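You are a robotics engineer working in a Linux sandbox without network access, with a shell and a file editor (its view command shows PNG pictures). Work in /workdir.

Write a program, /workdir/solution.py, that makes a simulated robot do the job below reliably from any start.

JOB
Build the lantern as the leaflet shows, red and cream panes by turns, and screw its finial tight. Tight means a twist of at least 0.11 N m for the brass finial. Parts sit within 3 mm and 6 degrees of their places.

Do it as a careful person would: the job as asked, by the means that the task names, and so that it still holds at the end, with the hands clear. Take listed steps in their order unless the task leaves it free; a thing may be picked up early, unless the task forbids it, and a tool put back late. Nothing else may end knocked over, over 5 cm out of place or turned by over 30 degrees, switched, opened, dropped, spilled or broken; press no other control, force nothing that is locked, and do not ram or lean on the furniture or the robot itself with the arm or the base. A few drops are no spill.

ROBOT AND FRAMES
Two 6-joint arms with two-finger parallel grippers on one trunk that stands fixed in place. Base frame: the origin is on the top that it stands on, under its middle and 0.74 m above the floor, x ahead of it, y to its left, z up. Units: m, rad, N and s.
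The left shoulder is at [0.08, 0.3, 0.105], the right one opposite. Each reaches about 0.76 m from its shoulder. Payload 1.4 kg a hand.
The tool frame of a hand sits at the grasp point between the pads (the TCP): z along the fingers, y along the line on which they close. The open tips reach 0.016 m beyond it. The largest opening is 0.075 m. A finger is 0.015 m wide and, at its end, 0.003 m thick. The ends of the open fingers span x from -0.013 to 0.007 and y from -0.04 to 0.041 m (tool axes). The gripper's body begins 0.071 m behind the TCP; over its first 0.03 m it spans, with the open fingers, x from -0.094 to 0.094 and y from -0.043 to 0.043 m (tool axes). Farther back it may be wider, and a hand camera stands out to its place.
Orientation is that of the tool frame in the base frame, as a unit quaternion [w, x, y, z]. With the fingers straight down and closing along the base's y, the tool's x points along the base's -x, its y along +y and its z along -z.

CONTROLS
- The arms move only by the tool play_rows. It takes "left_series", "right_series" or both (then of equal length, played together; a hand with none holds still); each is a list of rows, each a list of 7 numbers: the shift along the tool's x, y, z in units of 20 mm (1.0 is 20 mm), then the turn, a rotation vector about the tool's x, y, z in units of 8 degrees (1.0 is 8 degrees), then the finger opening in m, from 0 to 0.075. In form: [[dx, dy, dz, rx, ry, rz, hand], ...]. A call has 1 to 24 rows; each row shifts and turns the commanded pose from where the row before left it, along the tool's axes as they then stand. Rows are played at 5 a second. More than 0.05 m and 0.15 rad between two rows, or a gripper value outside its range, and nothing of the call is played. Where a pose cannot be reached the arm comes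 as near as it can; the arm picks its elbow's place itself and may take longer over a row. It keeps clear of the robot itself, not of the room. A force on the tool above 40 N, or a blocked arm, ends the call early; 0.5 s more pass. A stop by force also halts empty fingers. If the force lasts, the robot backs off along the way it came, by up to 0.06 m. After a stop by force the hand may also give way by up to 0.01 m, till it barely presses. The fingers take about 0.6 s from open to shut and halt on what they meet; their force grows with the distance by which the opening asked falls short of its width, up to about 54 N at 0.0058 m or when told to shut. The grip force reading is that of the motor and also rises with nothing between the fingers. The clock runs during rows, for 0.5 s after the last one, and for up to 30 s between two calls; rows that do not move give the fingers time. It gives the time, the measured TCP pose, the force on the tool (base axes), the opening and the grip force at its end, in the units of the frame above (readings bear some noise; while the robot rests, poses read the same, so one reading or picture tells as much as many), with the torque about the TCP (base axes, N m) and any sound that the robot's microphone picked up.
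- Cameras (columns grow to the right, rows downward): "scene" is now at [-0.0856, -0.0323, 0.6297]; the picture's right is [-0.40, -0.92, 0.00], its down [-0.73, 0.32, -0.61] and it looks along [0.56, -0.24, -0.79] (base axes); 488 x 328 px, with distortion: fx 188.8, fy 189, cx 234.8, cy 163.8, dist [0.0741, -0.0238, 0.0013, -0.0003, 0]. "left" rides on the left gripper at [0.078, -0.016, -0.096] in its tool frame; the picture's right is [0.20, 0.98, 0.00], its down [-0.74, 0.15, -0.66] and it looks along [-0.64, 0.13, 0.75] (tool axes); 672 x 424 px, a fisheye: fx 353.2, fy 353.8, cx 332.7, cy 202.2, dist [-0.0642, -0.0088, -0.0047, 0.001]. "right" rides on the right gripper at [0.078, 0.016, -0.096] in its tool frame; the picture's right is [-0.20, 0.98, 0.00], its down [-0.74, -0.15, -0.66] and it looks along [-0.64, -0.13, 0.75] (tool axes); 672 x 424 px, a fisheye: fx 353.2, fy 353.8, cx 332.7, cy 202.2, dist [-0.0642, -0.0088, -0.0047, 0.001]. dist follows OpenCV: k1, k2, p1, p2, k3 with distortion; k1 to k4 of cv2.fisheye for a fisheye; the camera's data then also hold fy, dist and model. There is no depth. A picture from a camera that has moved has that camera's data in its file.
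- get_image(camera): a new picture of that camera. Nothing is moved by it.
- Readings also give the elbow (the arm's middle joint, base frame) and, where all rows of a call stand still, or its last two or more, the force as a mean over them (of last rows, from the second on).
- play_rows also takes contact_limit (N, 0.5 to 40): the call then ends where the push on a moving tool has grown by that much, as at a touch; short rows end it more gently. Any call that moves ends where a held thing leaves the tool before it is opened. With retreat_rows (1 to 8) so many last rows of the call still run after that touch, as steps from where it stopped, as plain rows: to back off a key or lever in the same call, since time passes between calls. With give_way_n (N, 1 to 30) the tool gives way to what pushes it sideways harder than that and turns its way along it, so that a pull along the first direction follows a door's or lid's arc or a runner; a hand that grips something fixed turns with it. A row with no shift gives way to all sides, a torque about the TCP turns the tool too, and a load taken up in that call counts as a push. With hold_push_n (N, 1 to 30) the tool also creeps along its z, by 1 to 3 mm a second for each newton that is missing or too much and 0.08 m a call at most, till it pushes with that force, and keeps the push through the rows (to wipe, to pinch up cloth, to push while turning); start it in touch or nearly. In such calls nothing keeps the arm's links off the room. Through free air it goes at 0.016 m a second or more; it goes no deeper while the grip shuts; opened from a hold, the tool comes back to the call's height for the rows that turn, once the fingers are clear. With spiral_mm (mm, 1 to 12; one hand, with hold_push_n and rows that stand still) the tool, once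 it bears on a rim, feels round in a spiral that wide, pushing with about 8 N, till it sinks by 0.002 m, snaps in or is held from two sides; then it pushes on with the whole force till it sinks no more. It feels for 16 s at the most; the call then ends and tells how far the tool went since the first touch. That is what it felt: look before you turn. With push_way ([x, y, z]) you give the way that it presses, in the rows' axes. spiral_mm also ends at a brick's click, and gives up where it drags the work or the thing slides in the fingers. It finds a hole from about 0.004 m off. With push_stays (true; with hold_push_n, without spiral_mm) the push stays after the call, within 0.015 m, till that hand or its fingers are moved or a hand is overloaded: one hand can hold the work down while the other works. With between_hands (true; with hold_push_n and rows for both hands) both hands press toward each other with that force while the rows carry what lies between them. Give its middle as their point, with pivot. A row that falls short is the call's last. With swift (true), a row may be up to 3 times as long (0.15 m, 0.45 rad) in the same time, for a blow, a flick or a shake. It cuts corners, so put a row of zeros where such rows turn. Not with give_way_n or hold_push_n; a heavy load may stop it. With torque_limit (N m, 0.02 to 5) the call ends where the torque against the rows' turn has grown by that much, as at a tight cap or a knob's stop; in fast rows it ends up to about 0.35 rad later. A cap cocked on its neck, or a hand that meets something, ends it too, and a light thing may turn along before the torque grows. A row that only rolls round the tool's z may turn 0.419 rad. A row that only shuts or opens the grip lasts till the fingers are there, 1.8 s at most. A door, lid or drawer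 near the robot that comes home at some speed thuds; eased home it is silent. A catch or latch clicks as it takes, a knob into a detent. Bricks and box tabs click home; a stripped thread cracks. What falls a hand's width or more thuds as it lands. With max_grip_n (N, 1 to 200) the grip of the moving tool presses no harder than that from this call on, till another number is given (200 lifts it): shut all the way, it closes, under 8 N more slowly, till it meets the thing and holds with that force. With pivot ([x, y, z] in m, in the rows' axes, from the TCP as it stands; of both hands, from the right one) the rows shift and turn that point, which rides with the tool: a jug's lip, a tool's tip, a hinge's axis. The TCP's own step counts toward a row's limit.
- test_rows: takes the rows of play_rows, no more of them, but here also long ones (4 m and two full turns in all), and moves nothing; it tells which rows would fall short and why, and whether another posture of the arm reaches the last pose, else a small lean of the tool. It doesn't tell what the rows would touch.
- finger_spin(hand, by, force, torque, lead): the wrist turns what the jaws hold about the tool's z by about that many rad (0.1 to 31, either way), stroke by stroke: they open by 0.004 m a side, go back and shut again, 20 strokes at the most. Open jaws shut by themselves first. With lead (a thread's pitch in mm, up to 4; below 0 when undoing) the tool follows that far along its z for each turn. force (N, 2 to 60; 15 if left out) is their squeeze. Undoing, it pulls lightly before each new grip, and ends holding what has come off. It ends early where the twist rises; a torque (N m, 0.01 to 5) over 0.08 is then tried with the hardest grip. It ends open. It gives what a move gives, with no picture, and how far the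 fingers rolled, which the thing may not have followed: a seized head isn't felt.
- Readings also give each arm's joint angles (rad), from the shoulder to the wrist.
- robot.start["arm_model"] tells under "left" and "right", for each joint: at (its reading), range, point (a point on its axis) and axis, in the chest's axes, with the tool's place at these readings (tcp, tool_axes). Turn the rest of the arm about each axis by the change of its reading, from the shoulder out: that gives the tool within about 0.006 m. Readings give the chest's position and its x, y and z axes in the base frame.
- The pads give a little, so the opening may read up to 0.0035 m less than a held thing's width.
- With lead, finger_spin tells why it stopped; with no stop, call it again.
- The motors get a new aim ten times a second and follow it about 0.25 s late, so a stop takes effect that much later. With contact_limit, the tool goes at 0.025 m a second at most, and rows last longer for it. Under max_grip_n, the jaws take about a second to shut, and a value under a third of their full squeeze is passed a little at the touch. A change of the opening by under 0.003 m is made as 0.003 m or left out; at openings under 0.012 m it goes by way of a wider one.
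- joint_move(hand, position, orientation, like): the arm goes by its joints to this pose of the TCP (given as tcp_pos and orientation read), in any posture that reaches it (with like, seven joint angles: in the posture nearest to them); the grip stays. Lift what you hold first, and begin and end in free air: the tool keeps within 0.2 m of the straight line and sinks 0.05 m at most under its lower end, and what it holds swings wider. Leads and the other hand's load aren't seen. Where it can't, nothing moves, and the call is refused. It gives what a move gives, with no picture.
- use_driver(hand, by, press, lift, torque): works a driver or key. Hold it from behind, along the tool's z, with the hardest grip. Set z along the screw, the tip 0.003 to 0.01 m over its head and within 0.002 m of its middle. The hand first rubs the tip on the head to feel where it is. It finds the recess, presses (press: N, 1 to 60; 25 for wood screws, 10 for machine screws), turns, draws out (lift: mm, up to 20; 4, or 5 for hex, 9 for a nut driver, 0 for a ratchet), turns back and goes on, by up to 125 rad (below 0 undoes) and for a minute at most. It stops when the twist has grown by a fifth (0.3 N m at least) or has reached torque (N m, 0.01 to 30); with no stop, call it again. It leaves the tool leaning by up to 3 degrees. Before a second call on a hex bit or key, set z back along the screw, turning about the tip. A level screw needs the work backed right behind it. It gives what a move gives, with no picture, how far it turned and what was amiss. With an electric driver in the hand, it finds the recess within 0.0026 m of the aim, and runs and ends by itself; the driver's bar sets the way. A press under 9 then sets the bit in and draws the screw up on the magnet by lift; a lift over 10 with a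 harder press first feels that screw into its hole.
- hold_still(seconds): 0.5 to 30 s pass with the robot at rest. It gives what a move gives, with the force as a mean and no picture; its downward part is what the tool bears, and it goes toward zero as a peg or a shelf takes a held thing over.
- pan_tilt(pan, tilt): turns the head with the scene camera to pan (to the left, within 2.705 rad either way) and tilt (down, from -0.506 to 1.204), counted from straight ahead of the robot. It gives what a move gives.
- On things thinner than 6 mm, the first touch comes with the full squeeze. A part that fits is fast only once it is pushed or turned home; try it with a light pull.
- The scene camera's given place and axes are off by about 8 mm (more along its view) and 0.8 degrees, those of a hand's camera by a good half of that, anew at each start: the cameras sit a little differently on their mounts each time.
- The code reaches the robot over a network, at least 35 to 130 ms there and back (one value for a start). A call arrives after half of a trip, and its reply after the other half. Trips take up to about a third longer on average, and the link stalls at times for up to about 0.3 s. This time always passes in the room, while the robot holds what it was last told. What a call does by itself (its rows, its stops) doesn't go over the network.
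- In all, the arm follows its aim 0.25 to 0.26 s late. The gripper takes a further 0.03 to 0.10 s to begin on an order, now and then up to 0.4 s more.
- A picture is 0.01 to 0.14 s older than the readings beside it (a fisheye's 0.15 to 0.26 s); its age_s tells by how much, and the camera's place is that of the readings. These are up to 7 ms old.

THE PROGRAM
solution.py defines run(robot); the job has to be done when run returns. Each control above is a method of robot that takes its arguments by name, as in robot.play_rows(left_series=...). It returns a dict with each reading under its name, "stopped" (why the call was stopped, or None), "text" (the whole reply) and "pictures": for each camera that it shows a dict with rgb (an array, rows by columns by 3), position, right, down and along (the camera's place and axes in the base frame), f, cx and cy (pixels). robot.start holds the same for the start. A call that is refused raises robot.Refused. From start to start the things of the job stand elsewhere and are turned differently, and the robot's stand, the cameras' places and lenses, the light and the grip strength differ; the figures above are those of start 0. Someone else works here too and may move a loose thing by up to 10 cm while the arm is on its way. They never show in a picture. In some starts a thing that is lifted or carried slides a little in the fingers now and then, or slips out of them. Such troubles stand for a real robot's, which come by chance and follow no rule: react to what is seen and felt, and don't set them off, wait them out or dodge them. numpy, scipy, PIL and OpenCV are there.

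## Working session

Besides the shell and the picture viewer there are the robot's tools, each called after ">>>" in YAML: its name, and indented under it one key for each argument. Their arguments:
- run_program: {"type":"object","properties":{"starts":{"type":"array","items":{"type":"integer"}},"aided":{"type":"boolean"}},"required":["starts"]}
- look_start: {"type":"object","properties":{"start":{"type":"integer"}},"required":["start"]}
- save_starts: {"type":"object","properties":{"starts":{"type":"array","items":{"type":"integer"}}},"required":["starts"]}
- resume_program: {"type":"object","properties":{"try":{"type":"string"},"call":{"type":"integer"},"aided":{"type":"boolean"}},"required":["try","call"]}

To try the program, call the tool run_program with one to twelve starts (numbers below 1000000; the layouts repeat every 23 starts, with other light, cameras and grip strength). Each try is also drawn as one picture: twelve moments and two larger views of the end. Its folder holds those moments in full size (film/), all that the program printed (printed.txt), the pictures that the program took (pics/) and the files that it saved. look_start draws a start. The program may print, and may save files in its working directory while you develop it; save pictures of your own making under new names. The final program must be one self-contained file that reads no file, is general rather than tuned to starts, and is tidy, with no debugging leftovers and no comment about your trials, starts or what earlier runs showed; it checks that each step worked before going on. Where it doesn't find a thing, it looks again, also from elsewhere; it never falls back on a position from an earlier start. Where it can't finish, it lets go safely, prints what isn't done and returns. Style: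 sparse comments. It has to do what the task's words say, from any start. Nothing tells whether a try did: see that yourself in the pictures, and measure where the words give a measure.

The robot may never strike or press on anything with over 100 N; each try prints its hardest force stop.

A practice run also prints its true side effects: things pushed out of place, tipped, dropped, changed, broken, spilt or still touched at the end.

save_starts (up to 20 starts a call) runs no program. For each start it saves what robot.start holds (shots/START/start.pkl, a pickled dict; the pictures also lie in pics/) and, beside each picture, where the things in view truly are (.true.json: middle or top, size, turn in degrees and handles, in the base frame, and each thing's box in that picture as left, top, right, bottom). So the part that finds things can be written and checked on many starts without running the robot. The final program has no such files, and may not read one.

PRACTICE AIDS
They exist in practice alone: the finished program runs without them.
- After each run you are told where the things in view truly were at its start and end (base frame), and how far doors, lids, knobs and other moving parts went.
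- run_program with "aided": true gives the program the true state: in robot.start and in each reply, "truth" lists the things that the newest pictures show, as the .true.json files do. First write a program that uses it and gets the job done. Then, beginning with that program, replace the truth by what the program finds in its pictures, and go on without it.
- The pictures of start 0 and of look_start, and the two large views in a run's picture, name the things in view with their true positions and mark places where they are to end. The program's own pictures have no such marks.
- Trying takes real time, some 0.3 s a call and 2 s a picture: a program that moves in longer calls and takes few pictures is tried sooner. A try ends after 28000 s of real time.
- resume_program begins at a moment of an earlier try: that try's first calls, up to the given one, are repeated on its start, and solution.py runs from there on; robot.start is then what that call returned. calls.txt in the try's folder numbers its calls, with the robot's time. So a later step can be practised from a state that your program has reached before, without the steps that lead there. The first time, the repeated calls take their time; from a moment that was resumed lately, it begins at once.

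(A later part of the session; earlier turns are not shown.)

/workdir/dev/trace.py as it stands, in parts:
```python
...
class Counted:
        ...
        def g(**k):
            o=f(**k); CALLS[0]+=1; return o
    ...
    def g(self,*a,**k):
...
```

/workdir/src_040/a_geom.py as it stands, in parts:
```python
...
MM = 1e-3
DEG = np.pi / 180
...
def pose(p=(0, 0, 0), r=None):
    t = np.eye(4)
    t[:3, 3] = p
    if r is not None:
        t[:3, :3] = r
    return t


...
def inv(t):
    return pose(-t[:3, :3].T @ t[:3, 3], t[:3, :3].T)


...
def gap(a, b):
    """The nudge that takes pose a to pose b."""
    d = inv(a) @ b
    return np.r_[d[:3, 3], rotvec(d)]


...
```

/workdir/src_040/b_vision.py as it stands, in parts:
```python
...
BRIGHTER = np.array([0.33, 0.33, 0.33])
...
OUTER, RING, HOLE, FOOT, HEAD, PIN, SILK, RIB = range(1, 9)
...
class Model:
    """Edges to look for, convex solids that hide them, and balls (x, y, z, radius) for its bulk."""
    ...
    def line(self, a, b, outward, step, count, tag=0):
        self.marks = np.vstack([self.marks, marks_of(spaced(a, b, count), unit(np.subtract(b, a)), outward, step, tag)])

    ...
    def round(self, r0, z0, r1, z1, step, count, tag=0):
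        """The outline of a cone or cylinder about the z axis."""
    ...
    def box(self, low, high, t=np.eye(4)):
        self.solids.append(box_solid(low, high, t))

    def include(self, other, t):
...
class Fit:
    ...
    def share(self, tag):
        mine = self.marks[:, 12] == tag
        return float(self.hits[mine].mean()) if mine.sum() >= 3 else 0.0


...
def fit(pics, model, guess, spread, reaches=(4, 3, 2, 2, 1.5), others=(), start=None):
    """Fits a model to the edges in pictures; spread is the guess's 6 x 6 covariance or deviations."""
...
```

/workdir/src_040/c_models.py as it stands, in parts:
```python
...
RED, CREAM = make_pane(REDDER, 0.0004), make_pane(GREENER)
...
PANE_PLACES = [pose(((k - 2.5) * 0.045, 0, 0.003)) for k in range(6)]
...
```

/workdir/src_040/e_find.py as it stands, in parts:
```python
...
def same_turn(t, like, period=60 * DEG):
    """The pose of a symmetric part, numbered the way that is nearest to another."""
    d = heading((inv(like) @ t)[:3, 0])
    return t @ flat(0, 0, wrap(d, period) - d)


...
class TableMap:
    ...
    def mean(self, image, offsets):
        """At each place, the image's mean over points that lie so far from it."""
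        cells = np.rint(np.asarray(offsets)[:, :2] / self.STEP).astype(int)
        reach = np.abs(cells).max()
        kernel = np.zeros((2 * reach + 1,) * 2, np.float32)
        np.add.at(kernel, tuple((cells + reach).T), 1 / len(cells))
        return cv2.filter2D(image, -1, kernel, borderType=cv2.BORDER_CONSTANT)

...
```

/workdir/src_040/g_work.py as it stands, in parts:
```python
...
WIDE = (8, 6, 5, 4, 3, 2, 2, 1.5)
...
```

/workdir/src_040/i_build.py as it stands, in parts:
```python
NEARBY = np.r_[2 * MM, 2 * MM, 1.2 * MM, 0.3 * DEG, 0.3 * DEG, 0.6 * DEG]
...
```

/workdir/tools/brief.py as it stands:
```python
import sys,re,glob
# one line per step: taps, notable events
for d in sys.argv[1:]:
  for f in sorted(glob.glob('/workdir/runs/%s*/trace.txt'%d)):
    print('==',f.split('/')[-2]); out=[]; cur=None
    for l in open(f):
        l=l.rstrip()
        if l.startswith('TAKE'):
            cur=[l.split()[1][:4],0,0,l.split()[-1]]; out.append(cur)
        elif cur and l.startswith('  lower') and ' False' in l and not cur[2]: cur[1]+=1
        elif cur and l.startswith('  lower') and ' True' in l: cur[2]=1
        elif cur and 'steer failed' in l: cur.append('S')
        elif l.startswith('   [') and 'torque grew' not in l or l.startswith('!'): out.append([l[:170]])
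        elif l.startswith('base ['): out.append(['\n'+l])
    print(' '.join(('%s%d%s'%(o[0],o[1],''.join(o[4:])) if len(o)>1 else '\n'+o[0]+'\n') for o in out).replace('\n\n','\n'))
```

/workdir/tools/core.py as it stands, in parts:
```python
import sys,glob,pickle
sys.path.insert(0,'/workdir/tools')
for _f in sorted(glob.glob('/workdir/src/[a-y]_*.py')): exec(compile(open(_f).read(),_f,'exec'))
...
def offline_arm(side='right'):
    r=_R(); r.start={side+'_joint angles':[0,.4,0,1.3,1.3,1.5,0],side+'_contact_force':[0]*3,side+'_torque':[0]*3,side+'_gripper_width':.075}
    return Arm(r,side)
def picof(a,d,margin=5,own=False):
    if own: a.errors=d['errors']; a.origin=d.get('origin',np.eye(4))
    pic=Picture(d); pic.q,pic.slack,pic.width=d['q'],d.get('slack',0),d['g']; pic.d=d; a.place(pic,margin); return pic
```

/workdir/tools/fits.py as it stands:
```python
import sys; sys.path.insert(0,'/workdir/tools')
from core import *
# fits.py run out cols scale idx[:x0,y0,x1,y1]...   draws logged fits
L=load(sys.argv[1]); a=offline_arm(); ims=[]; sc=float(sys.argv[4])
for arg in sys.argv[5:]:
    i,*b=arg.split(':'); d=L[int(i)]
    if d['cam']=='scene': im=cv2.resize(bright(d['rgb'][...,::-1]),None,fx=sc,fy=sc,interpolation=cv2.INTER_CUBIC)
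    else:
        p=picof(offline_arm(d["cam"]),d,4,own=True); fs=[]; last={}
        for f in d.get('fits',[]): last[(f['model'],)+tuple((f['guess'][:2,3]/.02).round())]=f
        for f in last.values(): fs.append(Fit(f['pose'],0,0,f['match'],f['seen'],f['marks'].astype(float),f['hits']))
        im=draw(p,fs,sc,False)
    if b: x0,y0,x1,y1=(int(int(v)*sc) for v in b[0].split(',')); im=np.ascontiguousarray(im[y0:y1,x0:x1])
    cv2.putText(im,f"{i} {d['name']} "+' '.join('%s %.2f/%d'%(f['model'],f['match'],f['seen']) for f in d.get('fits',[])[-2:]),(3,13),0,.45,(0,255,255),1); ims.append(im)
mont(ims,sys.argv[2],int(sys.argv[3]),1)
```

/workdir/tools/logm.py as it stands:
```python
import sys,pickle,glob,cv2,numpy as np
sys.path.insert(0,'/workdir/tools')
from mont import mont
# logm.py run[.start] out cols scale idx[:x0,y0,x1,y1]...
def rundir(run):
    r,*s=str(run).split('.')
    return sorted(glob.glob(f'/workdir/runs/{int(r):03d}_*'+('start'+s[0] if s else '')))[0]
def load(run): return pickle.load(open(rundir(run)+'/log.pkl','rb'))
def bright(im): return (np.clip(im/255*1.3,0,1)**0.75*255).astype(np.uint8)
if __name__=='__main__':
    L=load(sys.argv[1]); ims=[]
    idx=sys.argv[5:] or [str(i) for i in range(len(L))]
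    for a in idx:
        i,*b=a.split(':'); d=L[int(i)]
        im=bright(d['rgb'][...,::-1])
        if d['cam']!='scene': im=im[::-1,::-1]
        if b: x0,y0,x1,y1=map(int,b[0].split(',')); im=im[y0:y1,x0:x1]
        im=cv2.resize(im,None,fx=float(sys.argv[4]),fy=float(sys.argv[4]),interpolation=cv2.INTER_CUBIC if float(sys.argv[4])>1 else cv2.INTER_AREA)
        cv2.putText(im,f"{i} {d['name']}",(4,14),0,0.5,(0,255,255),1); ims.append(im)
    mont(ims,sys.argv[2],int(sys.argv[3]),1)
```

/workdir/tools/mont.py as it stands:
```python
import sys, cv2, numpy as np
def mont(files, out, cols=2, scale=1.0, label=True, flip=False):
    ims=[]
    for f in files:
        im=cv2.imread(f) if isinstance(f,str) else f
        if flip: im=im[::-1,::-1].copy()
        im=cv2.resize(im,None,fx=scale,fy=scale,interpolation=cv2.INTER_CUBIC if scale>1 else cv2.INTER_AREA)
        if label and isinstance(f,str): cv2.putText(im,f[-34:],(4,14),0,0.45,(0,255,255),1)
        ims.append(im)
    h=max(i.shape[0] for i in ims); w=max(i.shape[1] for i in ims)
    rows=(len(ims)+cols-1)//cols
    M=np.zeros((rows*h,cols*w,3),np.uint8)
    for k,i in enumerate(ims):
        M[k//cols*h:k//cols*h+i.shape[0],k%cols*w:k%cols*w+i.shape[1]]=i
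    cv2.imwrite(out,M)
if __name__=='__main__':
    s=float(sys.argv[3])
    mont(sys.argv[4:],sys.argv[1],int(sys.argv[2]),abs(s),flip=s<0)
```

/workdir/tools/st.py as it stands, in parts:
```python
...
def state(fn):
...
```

```bash
cd /workdir && grep -n 'TAKE pane' -A22 runs/040_start2/trace.txt | sed -n '1,75p' | cut -c1-150
```

```text
107:TAKE pane [ 242.3 -373.8] tilt 15 h 0.122 t418 c322
108-  see 64 [-0.1 -1.6  0.2 -0.   0.2 -0.1] 0.85/89 true-est [-15.5  -6.5  -0.2] tilt 0/0.2
109-  see 65 [-0.1 -0.7  0.2 -0.1 -0.  -0.1] 0.84/82 true-est [-15.3  -6.   -0.4] tilt 0/0.2
110-  taken  0.0041 54.6
111- PUT t435 c333
112-  lantern 66 [ 0.4  1.5  0.   0.1 -0.1  0.1] 0.77/591 true-est [-12.5  -9.2  -0.2]
113-  held 66 [-0.  -0.4  0.3 -0.1  0.1  0.1] 0.60/70 kept true-est [-11.7  -9.3   0.4] tilt 0/0.2
114-  lantern 67 [ 0.3 -0.8 -0.3 -0.1 -0.1 -0.1] 0.80/551 true-est [-13.   -8.6   0.1]
115-  held 67 [ 0.2 -0.6  0.1 -0.2 -0.   0. ] 0.47/19 kept true-est [-12.9  -9.1  -0. ] tilt 1/0.4
116-  lower [ 0.9 -0.3 16.1] -> [ 0.8  0.  13. ] False F 3.2 t466 c361
117-  lower [ 0.6 -0.5 17.7] -> [-0.3 -0.1  6.2] True F 0.3 t472 c368
118-  lower [-0.2  0.5 -0.2] -> [0.2 0.1 0.1] False F 3.8 t478 c374
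119-  lantern 68 [ 0.2 -0.1  0.3  0.  -0.1 -0.1] 0.75/592 true-est [-13.2  -8.6  -0.2]
120-  DONE  true-est [-14.1 -10.   -0.5] tilt 1/0.3
121:TAKE pane [ 287.3 -373.5] tilt 15 h 0.122 t491 c380
122-  see 69 [-0.2 -1.2  0.2 -0.   0.2 -0. ] 0.82/88 true-est [-15.4  -7.3  -0.2] tilt 0/0.2
123-  see 70 [ 0.  -0.2 -0.2 -0.1  0.  -0.1] 0.83/78 true-est [-15.5  -7.2  -0.1] tilt 0/0.2
124-  taken  0.0041 55.1
125- PUT t506 c390
126-  lantern 71 [-0.6 -0.9  0.7 -0.1  0.1  0. ] 0.76/531 true-est [-13.   -7.6  -0.9]
127-  held 71 [ 0.1 -1.3 -0.3 -0.   0.  -0.1] 0.86/71 kept true-est [-14.3  -7.2  -0.7] tilt 0/0.2
128-  lantern 72 [-0.5  0.2 -0.7  0.   0.1  0.1] 0.80/479 true-est [-12.4  -7.6  -0.2]
129-  held 72 [ 0.1 -0.1  0.  -0.  -0.   0. ] 0.33/3 kept true-est [-13.   -7.8  -0.1] tilt 1/0.4
130-  lower [-0.4 -1.5 17.7] -> [0.  0.6 7.6] True F -0.5 t528 c407
131-  lower [-0.3  0.9  0. ] -> [-0.5  1.   0.2] False F 2.3 t532 c410
132-  lantern 73 [ 0.3  0.   0.2  0.  -0.1  0. ] 0.77/513 true-est [-12.7  -7.7  -0.4]
133-  DONE  true-est [-15.8  -6.2  -0.5] tilt 2/0.2
134:TAKE pane [ 332.3 -373.2] tilt 15 h 0.122 t545 c416
135-  see 74 [ 0.  -1.5  0.6 -0.   0.1 -0. ] 0.85/104 true-est [-15.5  -7.4  -0.6] tilt 0/0.1
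136-  see 75 [ 0.4  0.2  0.  -0.1  0.  -0.1] 0.78/82 true-est [-15.9  -7.8  -0.6] tilt 0/0.2
137-  taken  0.0041 54.6
138- PUT t562 c426
139-  lantern 76 [ 0.1  0.3  0.1  0.2 -0.  -0.2] 0.72/558 true-est [-12.7  -8.   -0.4]
140-  held 76 [-0.   5.  -0.8  1.5 -0.  -0. ] 0.67/66 used true-est [-13.4 -10.2  -6.8] tilt 6/1.7
141-  steer failed [-2.8 -3.3 -1.8] [ 12. -19. 114.  76.  69. -48.] t589 c445
142-  lantern 77 [-0.5 -1.3  0.3  0.1 -0.3  1. ] 0.16/553 true-est [ 0.3 -9.  -0.4]
143-  DONE the base is not where it was true-est [-12.2 -19.9   9.7] tilt 6/0.2
144-! Lost('the base is not where it was') t590 c447 < work:2148 build_frame:1972 fill:1934 install:1928 put:1850 look:1818 see_host:1726 see_lantern:
145-* regain t590 c447
146-! Trouble('no free way for the hand') t594 c449 < regain:2135 look_round:1461 travel:1409
147-* regain t594 c449
148-! Trouble('no free way for the hand') t597 c451 < regain:2135 look_round:1461 travel:1409
149-* regain t597 c451
150-! Trouble('no free way for the hand') t600 c453 < regain:2135 look_round:1461 travel:1409
151-* stand_down t600 c453
152- PUT t600 c453
153-   [put pane 610.4] stops so far: 1, the hardest at 40 N stopped in row 11 (right hand): the force on the tool passed its limit at 40 N (the readi
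154-  DONE the hand was stopped on its way true-est [29.1 -7.8 -0.6] tilt 0/0.2
155-   [put pane 611.2] stops so far: 1, the hardest at 40 N
156-   [put pane 611.9] stops so far: 1, the hardest at 40 N
```

```bash
cd /workdir && python3 tools/fits.py 040.2 /workdir/view/a.png 2 1 70 71 76 72
```

```text
(no output)
```

View /workdir/view/a.png

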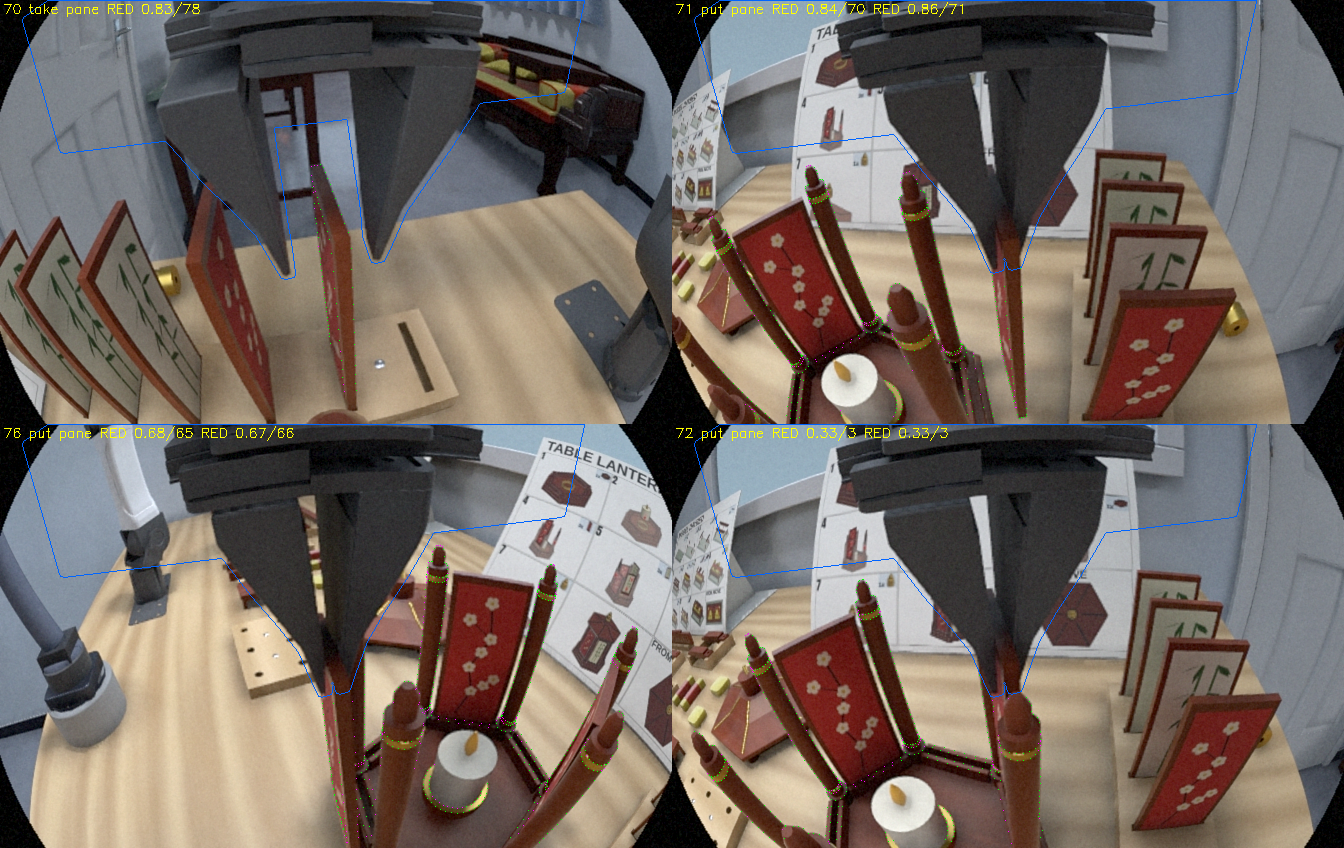

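```bash
cd /workdir && cat > /tmp/t2.py <<'E'
import sys; sys.path.insert(0,'/workdir/tools')
from core import *
ims=[]
for run in sys.argv[1:]:
    L=load(run)
    idx=[i for i,d in enumerate(L) if d['name']=='put pane' and d['g']<.006 and L[i-1]['name']=='take pane']
    for i in idx:
        d=L[i]; im=bright(d['rgb'][...,::-1])[::-1,::-1][170:424,300:370]
        im=cv2.resize(np.ascontiguousarray(im),None,fx=1.9,fy=1.9,interpolation=cv2.INTER_CUBIC); cv2.putText(im,f'{run} {i}',(2,12),0,.4,(0,255,255),1); ims.append(im)
mont(ims,'/workdir/view/a.png',11,1)
E
python3 /tmp/t2.py 040.2 040.3 040.14 040.24
```

```text
Traceback (most recent call last):
  File "/tmp/t2.py", line 6, in <module>
    idx=[i for i,d in enumerate(L) if d['name']=='put pane' and d['g']<.006 and L[i-1]['name']=='take pane']
                                                                ~^^^^^
KeyError: 'g'
```

View /workdir/view/a.png

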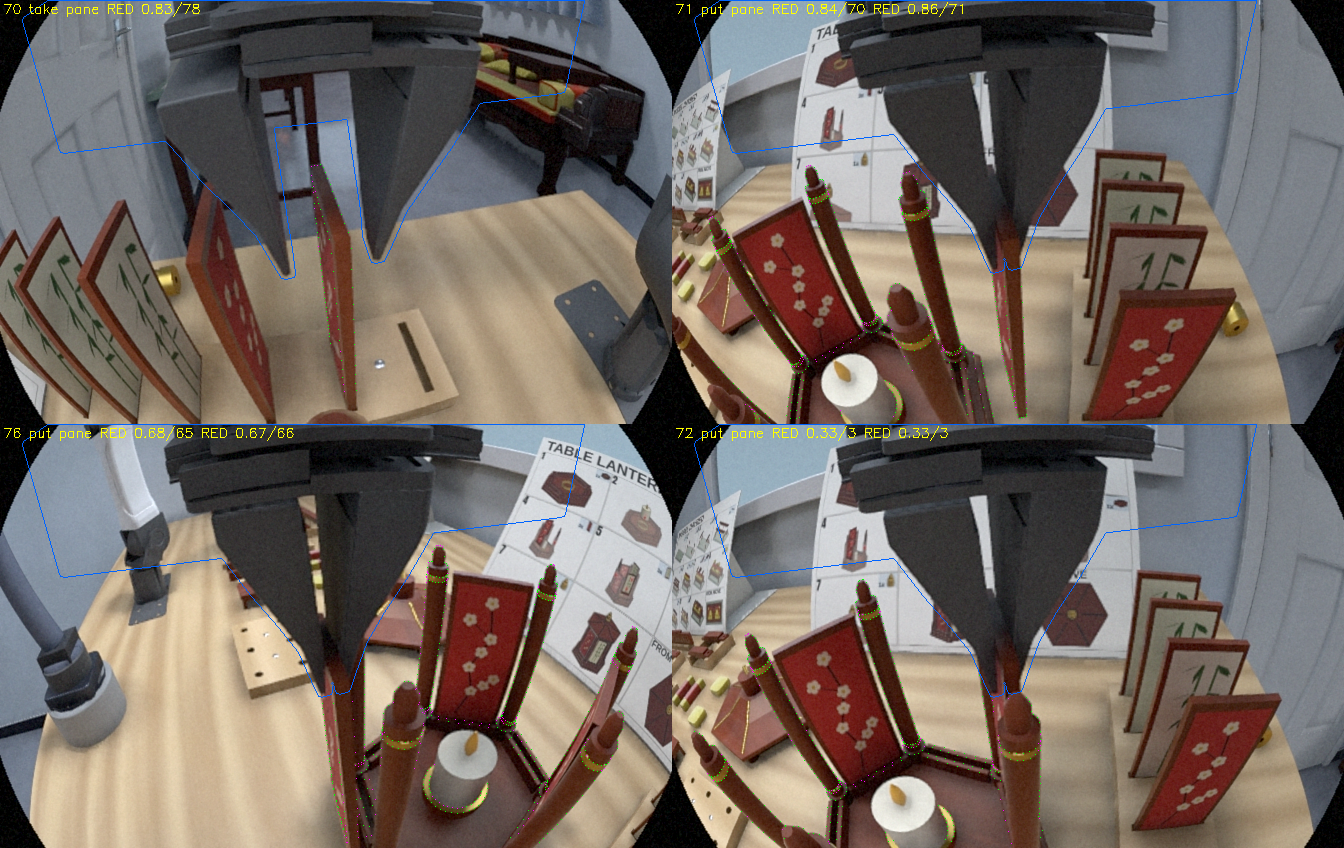

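```bash
cd /workdir && sed -i "s/d\['g'\]<.006/d.get('g',1)<.006/" /tmp/t2.py && python3 /tmp/t2.py 040.2 040.3 040.14 040.24 && python3 -c "
import cv2; print(cv2.imread('/workdir/view/a.png').shape)"
```

```text
(966, 1463, 3)
```

View /workdir/view/a.png

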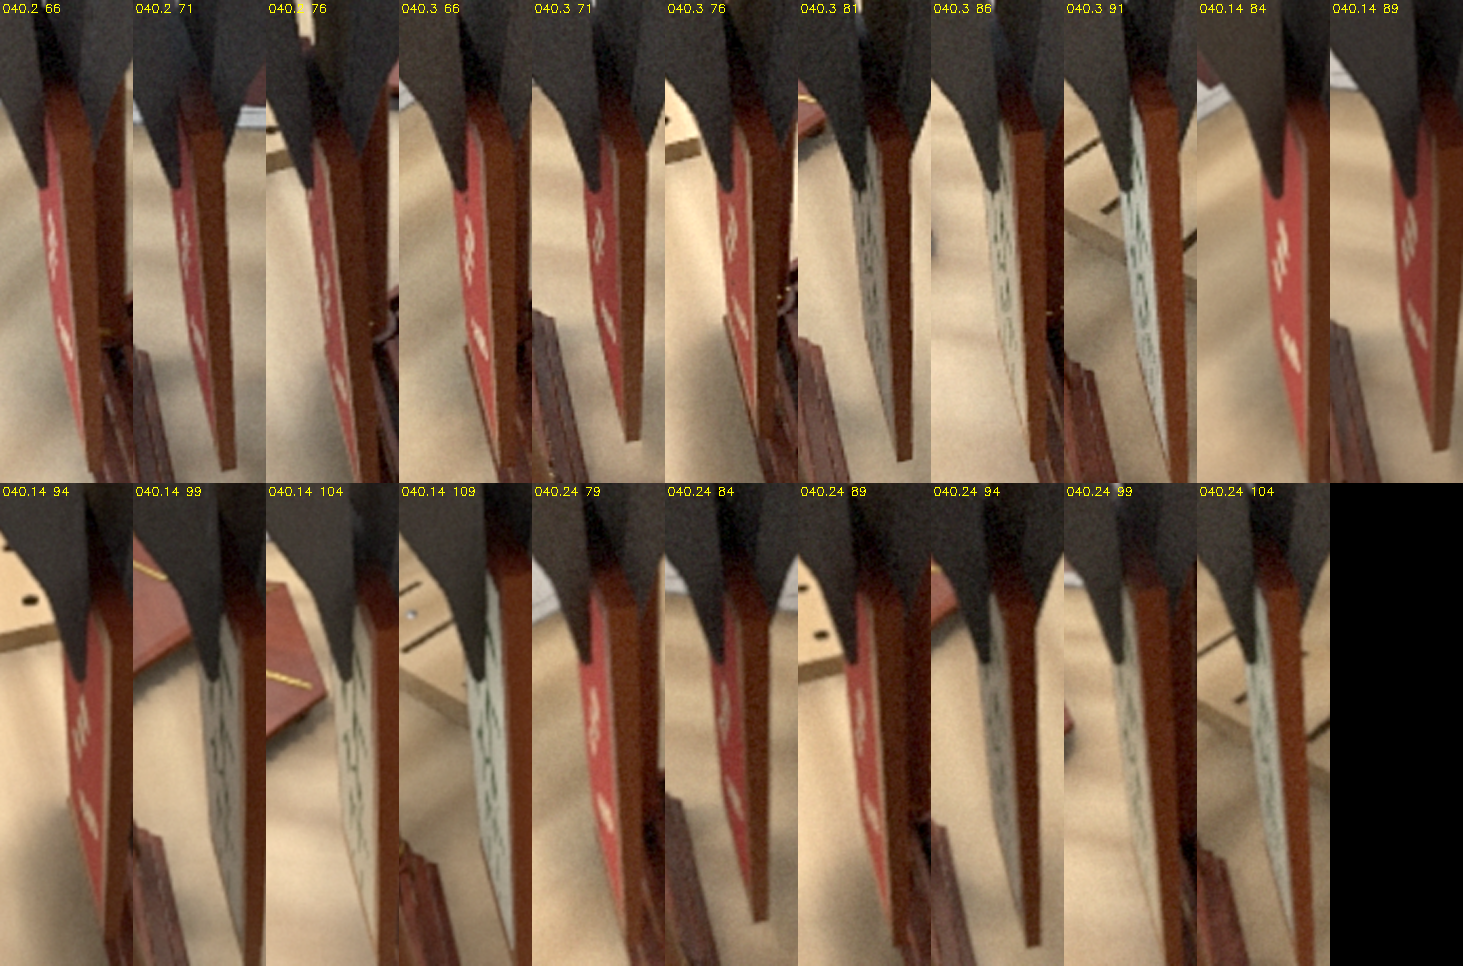

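```bash
cd /workdir && python3 tools/brief.py 040 | cut -c1-260 | grep -v 'leant\|^base' ; awk '/TAKE pane/{n++} n>=1' runs/040_start24/trace.txt | awk '/straighten/{exit} {print}' | cut -c1-120 | grep -v 'taken\|PUT' | awk '/TAKE/{k++} {print k": "$0}' | grep -E '^(3|6|4|5):' | head -90
```

```text
== 040_start14

! Lost('the base is not where it was') t77 c42 < work:2146 survey:1500
 cand0 base0 post0 post0 post0 post0 post0 post0 pane0 pane0S pane0 pane0 pane0 pane0 
! slants 113 [-0.5   -0.25  -2.125  2.5    0.     3.125] true [0, 0, -2, 2, 0, 4]
 
! slants 122 [-0.5   -0.25   0.125 -2.75   0.125  0.   ] true [0, 0, 0, -3, 0, 0]
 
! slants 129 [-0.5    0.     0.    -3.25   0.    -0.125] true [0, 0, 0, -4, 0, 0]
 
! slants 136 [-0.5  -0.25  0.25 -1.    0.25  0.  ] true [0, 0, 0, -1, 0, 0]
 roof0 fini0 fini0 

== 040_start15
cand0 base0 post0 post0 post0 post0 post2 post0 pane8SSSSSSSSSS pane0 pane0 pane0 pane0 pane2SS 
! slants 97 [ 0.5   0.25  0.   -0.25  0.25  0.25] true [0, 0, 0, 0, 0, 0]
 roof0 
   [steady_roof 1131.2] left hand out of reach, approached as far as the arm can: row 5 (row 5: the arm would meet the other arm; short by 0.004 m and 0.035 rad) the righ
 
! Trouble('the hand was stopped on its way') t1112 c915 < work:2149 fit_finial:2108 steady_roof:2014 learn_left_arm:2037 travel:1411
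 
 
   [regain 1133.6] right hand out of reach, approached as far as the arm can: row 5 (row 5: the arm would meet the other arm; short by 0.012 m and 0.035 rad) the right up
 
 
   [steady_roof 1194.5] left hand out of reach, approached as far as the arm can: row 5 (row 5: the arm would meet the other arm; short by 0.004 m and 0.035 rad) the righ
 
! Trouble('the hand was stopped on its way') t1180 c946 < work:2149 fit_finial:2108 steady_roof:2014 learn_left_arm:2037 travel:1411
 
 
   [regain 1197.3] right hand out of reach, approached as far as the arm can: row 7 (row 7: the arm would meet the other arm; short by 0.003 m and 0.017 rad) the right up
 
 
 
   [steady_roof 1262.7] left hand out of reach, approached as far as the arm can: row 5 (row 5: the arm would meet the other arm; short by 0.005 m and 0.035 rad) the righ
 
! Trouble('the hand was stopped on its way') t1248 c981 < work:2149 fit_finial:2108 steady_roof:2014 learn_left_arm:2037 travel:1411
 
 
 
 
 
   [steady_roof 1334.8] left hand out of reach, approached as far as the arm can: row 5 (row 5: the arm would meet the other arm; short by 0.004 m and 0.035 rad) the righ
 
! Trouble('the hand was stopped on its way') t1320 c1016 < work:2149 fit_finial:2108 steady_roof:2014 learn_left_arm:2037 travel:1411
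 
 
 

== 040_start16

! Lost('the base is not where it was') t70 c42 < work:2146 survey:1500
 
! Trouble('no free way for the hand') t74 c44 < work:2146 survey:1475 look_round:1461 travel:1409
 
! Trouble('no free way for the hand') t77 c46 < work:2146 survey:1475 look_round:1461 travel:1409
 
! Trouble('no free way for the hand') t80 c48 < work:2146 survey:1475 look_round:1461 travel:1409
 

== 040_start17

! Trouble("red and cream panes can't be told apart") t44 c32 < work:2146 survey:1494 list_racks:1516
 cand0 base0 post0 post0 post0 post0 post0 post2 pane1 pane13 pane0 
   [put pane 761.1] stopped in row 6 (right hand): the held thing left the tool; the commanded pose is now the measured one
 
! Trouble('the hand was stopped on its way') t761 c613 < work:2148 build_frame:1972 fill:1934 install:1928 put:1825 travel:1411
 
! Lost('the pane is not where it was') t762 c614 < regain:2127 check_grip:1743
 
! Trouble('the pane is not to be seen') t801 c642 < regain:2140 locate:1543 found:1349
 

== 040_start2
cand0 base0 post0 post0 post0 post0 post0 post0 pane1 pane0 pane1S 
! Lost('the base is not where it was') t590 c447 < work:2148 build_frame:1972 fill:1934 install:1928 put:1850 look:1818 see_host:1726 see_lantern:1712
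 
! Trouble('no free way for the hand') t594 c449 < regain:2135 look_round:1461 travel:1409
 
! Trouble('no free way for the hand') t597 c451 < regain:2135 look_round:1461 travel:1409
 
! Trouble('no free way for the hand') t600 c453 < regain:2135 look_round:1461 travel:1409
 
   [put pane 610.4] stops so far: 1, the hardest at 40 N stopped in row 11 (right hand): the force on the tool passed its limit at 40 N (the readings are from after the s
 
   [put pane 611.2] stops so far: 1, the hardest at 40 N
 
   [put pane 611.9] stops so far: 1, the hardest at 40 N
 
   [put pane 612.7] stops so far: 1, the hardest at 40 N
 
   [put pane 613.5] stops so far: 1, the hardest at 40 N
 
   [put pane 614.2] stops so far: 1, the hardest at 40 N
 
   [put pane 619.8] stops so far: 1, the hardest at 40 N
 
   [put pane 623.5] stops so far: 1, the hardest at 40 N
 
   [put pane 624.7] stops so far: 1, the hardest at 40 N
 
   [put pane 627.3] stops so far: 1, the hardest at 40 N
 
   [put pane 629.9] stops so far: 1, the hardest at 40 N
 

== 040_start24

! Trouble('the roof is not to be seen') t44 c32 < work:2146 survey:1496 found:1349
 cand0 base0 post0 post0 post0 post0 post0 post0 pane0 pane0 pane0 pane5 pane0 pane13 
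! slants 110 [-0.5   -2.625  0.     3.5    0.     1.375] true [0, -3, 0, 4, 0, 1]
 
! slants 118 [ 0.     0.     0.     0.     0.    -0.125] true [0, 0, 0, 0, 0, 0]
 roof0 fini0 

== 040_start27
cand0 base0 post0 post0 post0 post0 post0 post0 pane0S pane0 pane0 pane1 pane0 pane0 pane2 
! slants 100 [-0.5   -3.375  0.     0.5    0.    -0.125] true [0, -4, 0, 0, 0, 0]
 
! slants 107 [-0.5   -1.     0.     0.5    0.    -0.125] true [0, -1, 0, 0, 0, 0]
 roof0 fini0 

== 040_start3
cand0 base0 post0 post0 post0 post0 post0 post0 pane0 pane0 pane0 pane0 pane0 pane0 
! slants 95 [-0.25  0.    0.    0.75  0.   -0.75] true [0, 0, 0, 0, 0, -1]
 roof0 fini0 

3: TAKE pane [ 311.  -378.1] tilt 15 h 0.122 t589 c416
3:   see 87 [ 0.8 -1.5  0.1 -0.  -0.1 -0.2] 0.81/89 true-est [ 5.3 -2.4 -0.1] tilt 0/0.1
3:   see 88 [-0.3  0.7 -0.6  0.   0.1  0. ] 0.79/82 true-est [ 5.5 -3.1  0.5] tilt 0/0.0
3:   lantern 89 [ 0.6 -0.8  0.8 -0.  -0.1 -0.1] 0.64/561 true-est [ 6.3 -4.7 -0.8]
3:   held 89 [-0.  -0.3  4.  -4.  -0.1  0. ] 0.44/73 kept true-est [0.2 0.9 0.2] tilt 0/0.3
3:   lantern 90 [-0.7  0.9 -0.9 -0.   0.1  0. ] 0.66/550 true-est [ 7.3 -5.2  0.1]
3:   held 90 [ 0.2 -0.8  0.1 -0.2 -0.   0. ] 0.50/20 kept true-est [1.  0.7 0.8] tilt 1/0.8
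3:   lower [-0.8 -1.  16.6] -> [0.6 0.4 7.4] True F -0.4 t633 c446
3:   lower [-0.2  0.  -0. ] -> [-0.4  0.2  0. ] False F 2.9 t637 c449
3:   lantern 91 [-0.4 -0.9 -0.6  0.   0.1 -0.1] 0.63/565 true-est [ 7.3 -4.3  0.7]
3:   DONE  true-est [2.1 1.7 1.6] tilt 1/0.1
4: TAKE pane [ 356.  -377.9] tilt 15 h 0.122 t650 c455
4:   see 92 [ 0.9 -0.9 -0.2 -0.  -0.1  0.2] 0.76/82 true-est [-1.1  1.4  1. ] tilt 0/0.1
4:   see 93 [ 0.  -1.2  0.2 -0.1  0.   0.4] 0.65/82 true-est [-1.2  2.5  0.8] tilt 0/0.2
4:   lantern 94 [-0.8  0.4  0.8 -0.1  0.1  0.2] 0.61/384 true-est [ 8.2 -4.4 -0.1]
4:   held 94 [-0.1 -0.6 -2.4  0.1  0.   0. ] 0.58/73 kept true-est [ 1.2 -1.7  1.6] tilt 0/0.4
4:   lantern 95 [ 0.6 -0.8  0.1  0.1 -0.2 -0. ] 0.64/355 true-est [ 7.5 -3.9 -0.2]
4:   held 95 [ 0.6 -0.6  0.  -0.1 -0.1  0. ] 0.50/6 kept true-est [ 0.3 -0.3  0.8] tilt 0/0.3
4:   lower [-0.5 -0.4 15.8] -> [ 0.5 -0.9 12.1] False F 2.8 t692 c483
4:   lower [-1.4 -0.3 16.2] -> [-1.5 -0.6 11.8] False F 2.3 t699 c492
4:   lower [-0.4  0.7 16. ] -> [ 0.5  0.9 11.7] False F 3.1 t709 c504
4:   lower [-0.4 -1.7 16.7] -> [ 0.2 -1.5 12. ] False F 3.6 t723 c521
4:   lower [ 0.4 -0.2 16.8] -> [ 1.5  0.  11.5] False F 2.3 t733 c533
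4:   lower [-1.5 -1.3 16.9] -> [-0.8 -0.9  7.7] True F -0.8 t743 c544
4:   lower [-0.5 -1.2 -0.1] -> [-0.3 -1.2 -1.4] False F 3.1 t748 c548
4:   lantern 96 [-0.3  0.5 -0.3  0.   0.1 -0. ] 0.66/386 true-est [ 7.9 -4.2  0.1]
4:   DONE  true-est [-2.2 -0.   0.6] tilt 4/0.2
5: TAKE pane [ 401.  -377.6] tilt 20 h 0.122 t761 c554
5:   see 97 [ 1.3 -1.1 -0.3 -0.  -0.2  0.1] 0.68/78 true-est [-1.4  1.3  1.1] tilt 0/0.2
5:   see 98 [-0.6 -0.2  0.3 -0.1  0.2 -0.1] 0.66/82 true-est [-1.   1.4  0.8] tilt 0/0.2
5:   lantern 99 [ 1.  -0.1  0.5 -0.   0.1  0.1] 0.49/354 true-est [ 7.  -4.5 -0.4]
5:   held 99 [-0.   2.1  6.1 -2.9 -0.1 -0.1] 0.17/66 kept true-est [0.2 0.  1. ] tilt 0/0.1
5:   lantern 100 [-0.4 -0.2  0.2  0.   0.  -0.3] 0.61/304 true-est [ 7.2 -4.2 -0.7]
5:   held 100 [ 0.4 -2.1  0.5 -0.6  0.   0. ] 0.75/20 kept true-est [-0.1  0.8  0.1] tilt 0/0.2
5:   lower [ 0.1 -1.3 16.2] -> [ 0.3 -0.5  5.2] True F -1.0 t798 c579
5:   lower [-0.1  0.3 -0.3] -> [ 0.4 -0.3 -0.2] False F 2.9 t802 c582
5:   lantern 101 [-0.3 -0.1  0.1 -0.1  0.1  0. ] 0.55/402 true-est [ 7.5 -4.  -0.8]
5:   DONE  true-est [0.5 0.5 0.3] tilt 0/0.2
6: TAKE pane [ 446.  -377.4] tilt 20 h 0.122 t815 c588
6:   see 102 [ 0.5 -1.9 -0.1 -0.  -0.2  0.5] 0.67/76 true-est [-0.6  2.   0.9] tilt 0/0.2
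6:   see 103 [ 0.6 -2.   0.3 -0.  -0.1 -0. ] 0.71/82 true-est [-1.1  4.   0.6] tilt 0/0.3
6:   lantern 104 [ 1.   0.8 -0.1  0.2 -0.1  0.4] 0.67/283 true-est [ 6.9 -5.  -0.7]
6:   held 104 [-0.3 -0.3  1.9 -0.4  0.  -0. ] 0.52/66 kept true-est [-1.6  2.2  1.1] tilt 0/0.1
6:   lantern 105 [-1.4 -0.5 -0.2 -0.2  0.4 -0.5] 0.55/325 true-est [ 7.8 -4.1 -0.5]
6:   held 105 [ 0.4 -0.4  0.  -0.1 -0.   0. ] 0.67/3 kept true-est [-1.7  3.   1.5] tilt 0/0.2
6:   lower [ 0.5 -0.4 15.6] -> [-0.   0.  10.6] False F 3.2 t852 c617
6:   lower [ 2.1 -1.1 16.9] -> [ 0.4  0.1 10.7] False F 3.0 t865 c633
6:   lower [ 1.2 -1.8 16.2] -> [-0.1 -0.7 10.2] False F 4.0 t877 c648
6:   lower [ 1.6  0.3 17.3] -> [-0.5 -0.  11.1] False F 3.1 t886 c659
6:   lower [ 0.2 -1.3 16.4] -> [-1.2 -0.3 11.4] False F 2.6 t894 c669
6:   lower [ 0.3  0.5 16.8] -> [-0.8  0.  11.1] False F 5.2 t901 c677
6:   lantern 106 [ 0.2  0.3 -0.3  0.  -0.  -0.1] 0.57/323 true-est [ 7.8 -4.4 -0.2]
6:   held 106 [ 0.4 -0.4  0.  -0.1 -0.   0. ] 0.60/5 kept true-est [-1.9  3.   1.6] tilt 0/0.5
6:   lower [ 0.9 -2.6 16.2] -> [-0.7 -1.6 10.6] False F 3.7 t917 c697
6:   lower [ 2.1  0.6 17.5] -> [-0.2 -0.3 11.7] False F 3.1 t925 c707
6:   lower [ 0.9  1.3 16.9] -> [-1.3  0.1 11.6] False F 3.1 t935 c720
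6:   lower [ 1.8 -2.3 16. ] -> [ 0.7 -1.6 10.7] False F 4.2 t949 c736
6:   lower [-0.3 -0.9 15.9] -> [-1.1 -0.3 11.7] False F 2.5 t957 c746
6:   lower [ 2.7 -0.4 17.5] -> [ 0.5 -0.5 10.6] False F 4.4 t964 c754
6:   lantern 107 [ 1.1 -0.2  0.6 -0.  -0.6  0.2] 0.58/353 true-est [ 6.8 -3.6 -0.7]
6:   held 107 [ 0.4 -0.4  0.  -0.1 -0.   0. ] 0.50/4 kept true-est [-2.6  2.4  1.1] tilt 0/0.4
6:   lower [ 0.7 -0.3 15.3] -> [-0.6  0.5 11.2] False F 2.5 t978 c772
6:   lower [ 0.1 -3.2 17.4] -> [-0.1 -2.8  7.5] True F 0.0 t988 c784
6:   lower [-0.4 -2.3 -0.6] -> [ 0.3 -2.5 -1.4] False F 4.0 t992 c788
6:   lantern 108 [-0.5  0.8 -0.1  0.1  0.4  0.2] 0.54/359 true-est [ 7.5 -4.2 -0.6]
6:   DONE  true-est [0.4 0.7 0. ] tilt 1/0.1
```

```bash
cd /workdir && python3 tools/fits.py 040.24 /workdir/view/a.png 2 1 102 103 92 93
```

```text
(no output)
```

View /workdir/view/a.png

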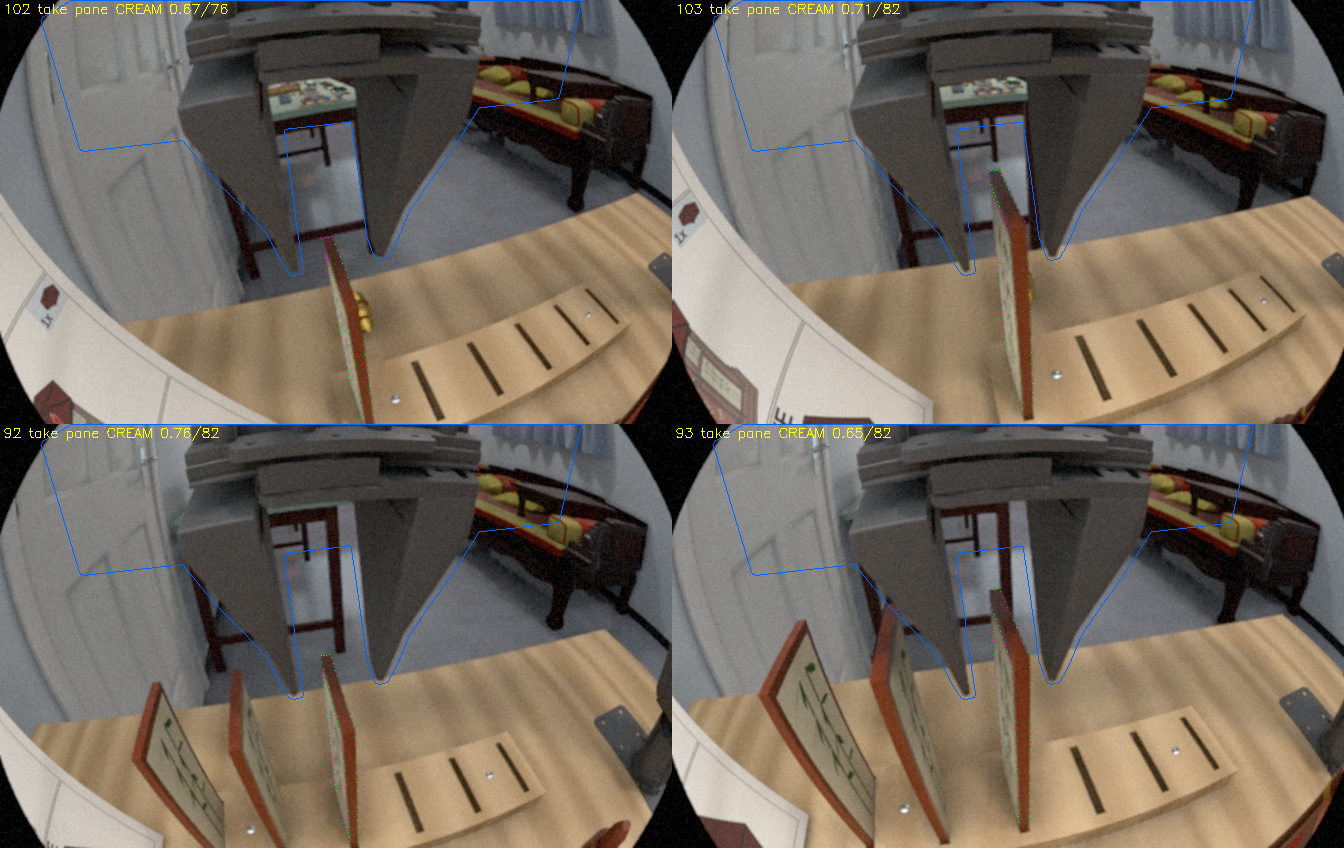

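```bash
cd /workdir && cat > /tmp/t3.py <<'E'
import sys; sys.path.insert(0,'/workdir/tools')
from st import *
def rackmodel(a,b,left,z=.015,ends=True,panes=None):
    m=Model()
    for k,t in enumerate(PANE_PLACES):
        if k in left: m.include(panes[k],t); continue
        x=t[0,3]
        for s in(-1,1):
            m.line((x+s*b,-a,z),(x+s*b,a,z),s*X,BRIGHTER,8,HOLE)
            m.line((x-b*.6,s*a,z),(x+b*.6,s*a,z),s*Y,BRIGHTER,4,FOOT if s<0 else HEAD)
    m.box((-.128,-.036,0),(.128,.036,.015))
    return m
res=[]
for run in sys.argv[1:]:
    L=load(run); d0=rundir(run)
    w=state(sorted(glob.glob(d0+'/state_c*.pkl'),key=lambda f:int(f.split('_c')[-1][:-4]))[0])
    rack=w.panes[0].pose@inv(PANE_PLACES[0])
    if rack[0,0]<0: rack=w.panes[0].pose@inv(PANE_PLACES[5]); 
    rack=same_turn(rack,np.eye(4),np.pi)
    idx=[i for i,d in enumerate(L) if d['name']=='take pane']
    order=[k for k in range(6) if w.panes[k].model is RED]+[k for k in range(6) if w.panes[k].model is CREAM]
    for n,i in enumerate(idx[:12]):
        k=order[n//2]; left=order[n//2:]
        p=picof(offline_arm(),L[i],4,own=True); out=[]
        for a,b in((.0265,.003),(.027,.003),(.0275,.003),(.028,.003),(.027,.0027),(.027,.0033)):
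            f=fit(p,rackmodel(a,b,left,panes=[q.model for q in w.panes]),rack,NEARBY,WIDE); out.append((f.share(HOLE),f.share(FOOT),f.share(HEAD)))
            if (a,b)==(.027,.003): g=f
        res.append(out)
        old=L[i]['fits'][-1]['pose']; new=g.pose@PANE_PLACES[k]
        print(run,i,k,'%.2f/%d'%(g.match,g.seen),'rack',(gap(rack,g.pose)/np.r_[[MM]*3,[DEG]*3]).round(1),'old-new',(gap(new,same_turn(old,new,np.pi))/np.r_[[MM]*3,[DEG]*3]).round(1))
print(np.mean(res,0))
E
python3 /tmp/t3.py 040.24 040.17 040.15
```

```text
040.24 77 0 0.83/351 rack [-0.1 -0.6 -0.   0.1  0.1  0. ] old-new [-0.2 -0.6 -0.1 -0.1  0.  -0.3]
040.24 78 0 0.78/335 rack [ 0.8 -0.7  0.4 -0.  -0.   0. ] old-new [-0.2 -0.8 -0.3 -0.1  0.1 -0.3]
040.24 82 1 0.81/400 rack [ 0.1 -0.2  0.2  0.1  0.1  0.1] old-new [ 0.  -0.8 -0.4 -0.1 -0.1 -0.3]
040.24 83 1 0.75/369 rack [ 0.3 -0.8  0.2  0.   0.2  0. ] old-new [-0.2 -0.9 -0.4 -0.2  0.  -0. ]
040.24 87 2 0.76/346 rack [ 0.4 -1.9  0.4 -0.4  0.1 -0. ] old-new [ 0.3  0.3 -0.3  0.4 -0.2 -0.2]
040.24 88 2 0.67/354 rack [ 0.2 -0.6  0.3 -0.1  0.2  0. ] old-new [ 0.3 -0.2 -0.9  0.1 -0.2 -0.2]
040.24 92 3 0.73/308 rack [ 0.5 -0.9  0.2 -0.2  0.1  0.1] old-new [ 0.4 -0.1 -0.3  0.2 -0.2  0.1]
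040.24 93 3 0.62/318 rack [ 0.8 -1.   1.  -0.2  0.1  0.1] old-new [ 0.1 -1.2 -1.   0.  -0.1  0.5]
040.24 97 4 0.68/250 rack [ 0.9 -1.2  0.5 -0.4 -0.  -0. ] old-new [ 0.3  0.1 -0.9  0.4 -0.2  0.1]
040.24 98 4 0.69/259 rack [ 0.4 -1.2  0.7 -0.5  0.1 -0.1] old-new [ 0.2 -0.1 -0.5  0.3 -0.2  0.1]
040.24 102 5 0.86/194 rack [ 0.5 -0.6  2.1 -0.3 -0.1  0. ] old-new [ 0.  -1.4 -2.3  0.3 -0.1  0.5]
040.24 103 5 0.82/204 rack [ 1.  -1.4  1.7 -0.4 -0.  -0.3] old-new [ 0.2 -2.1 -1.5  0.4 -0.3  0.7]
040.17 77 0 0.53/358 rack [-0.7  0.5 -0.3  0.2 -0.  -0.1] old-new [-0.2 -0.6  0.1 -0.2  0.1 -0. ]
040.17 78 0 0.49/325 rack [ 0.  -0.1  0.1  0.  -0.1 -0.2] old-new [-0.3 -0.8  0.  -0.2  0.1 -0. ]
040.17 82 1 0.45/378 rack [-0.6  0.3  0.1 -0.3  0.1 -0. ] old-new [-3.1 -0.1  0.2  0.3  3.2  6.5]
040.17 83 1 0.47/365 rack [-1.   0.5  0.2 -0.2  0.1 -0.1] old-new [-3.2 -4.6  1.   0.3  3.2  7. ]
040.17 89 2 0.57/326 rack [-0.7  1.6  0.1 -0.3  0.2  0.2] old-new [ 0.1  0.1 -0.3  0.3  2.1  0. ]
040.17 90 2 0.54/343 rack [-0.5  0.9  0.3 -0.2  0.2  0. ] old-new [ 0.1 -0.5 -0.7  0.   2.  -0. ]
040.15 64 0 0.80/352 rack [-1.1  1.6 -0.7 -0.   0.2 -0.2] old-new [-0.4 -1.1 -0.2 -0.1  0.1 -0.1]
040.15 65 0 0.73/363 rack [-0.4  0.4  0.2 -0.2  0.2 -0.1] old-new [-0.2 -0.9 -0.3 -0.   0.  -0.1]
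040.15 71 1 0.88/403 rack [-0.6  0.7 -0.5 -0.2  0.2 -0.2] old-new [-0.   0.1 -0.   0.1  0.  -0.2]
040.15 72 1 0.80/376 rack [-0.4  1.4 -0.6 -0.1  0.2 -0.2] old-new [-0.  -0.3 -0.2 -0.1 -0.  -0.1]
040.15 76 2 0.77/358 rack [-1.   0.4 -0.3 -0.5  0.4 -0.1] old-new [ 0.2  0.9 -0.2  0.4 -0.1 -0.2]
040.15 77 2 0.65/373 rack [-0.4  0.8 -0.1 -0.3  0.3 -0.2] old-new [ 0.1  0.2 -0.5  0.2 -0.1 -0.1]
040.15 81 3 0.72/312 rack [-0.7  0.1  0.1 -0.4  0.4 -0. ] old-new [ 0.7  1.1  0.1  0.3 -0.3 -0.1]
040.15 82 3 0.65/323 rack [-0.   1.2 -0.  -0.3  0.4  0.1] old-new [ 0.1  0.7 -0.   0.2 -0.   0.2]
040.15 86 4 0.68/252 rack [-0.9  0.3  0.1 -0.5  0.5 -0.1] old-new [ 0.7  1.3  0.   0.5 -0.3  0.1]
040.15 87 4 0.60/262 rack [ 0.3  0.3  0.2 -0.5  0.4  0.2] old-new [ 0.5  0.2 -0.3  0.3 -0.3  0.1]
040.15 91 5 0.86/199 rack [ 0.5  0.4  1.3 -0.5  0.2 -0.2] old-new [ 0.4  0.9 -1.2  0.4 -0.3  0.1]
040.15 92 5 0.82/204 rack [-0.7  0.8 -0.  -0.6  0.5 -0.2] old-new [ 0.9  2.2  0.5  0.3 -0.3  0.1]
[[0.7127 0.07   0.7572]
 [0.7152 0.3063 0.64  ]
 [0.715  0.5687 0.5379]
 [0.7203 0.6258 0.1238]
 [0.7872 0.3144 0.6583]
 [0.4088 0.2639 0.6438]]
```

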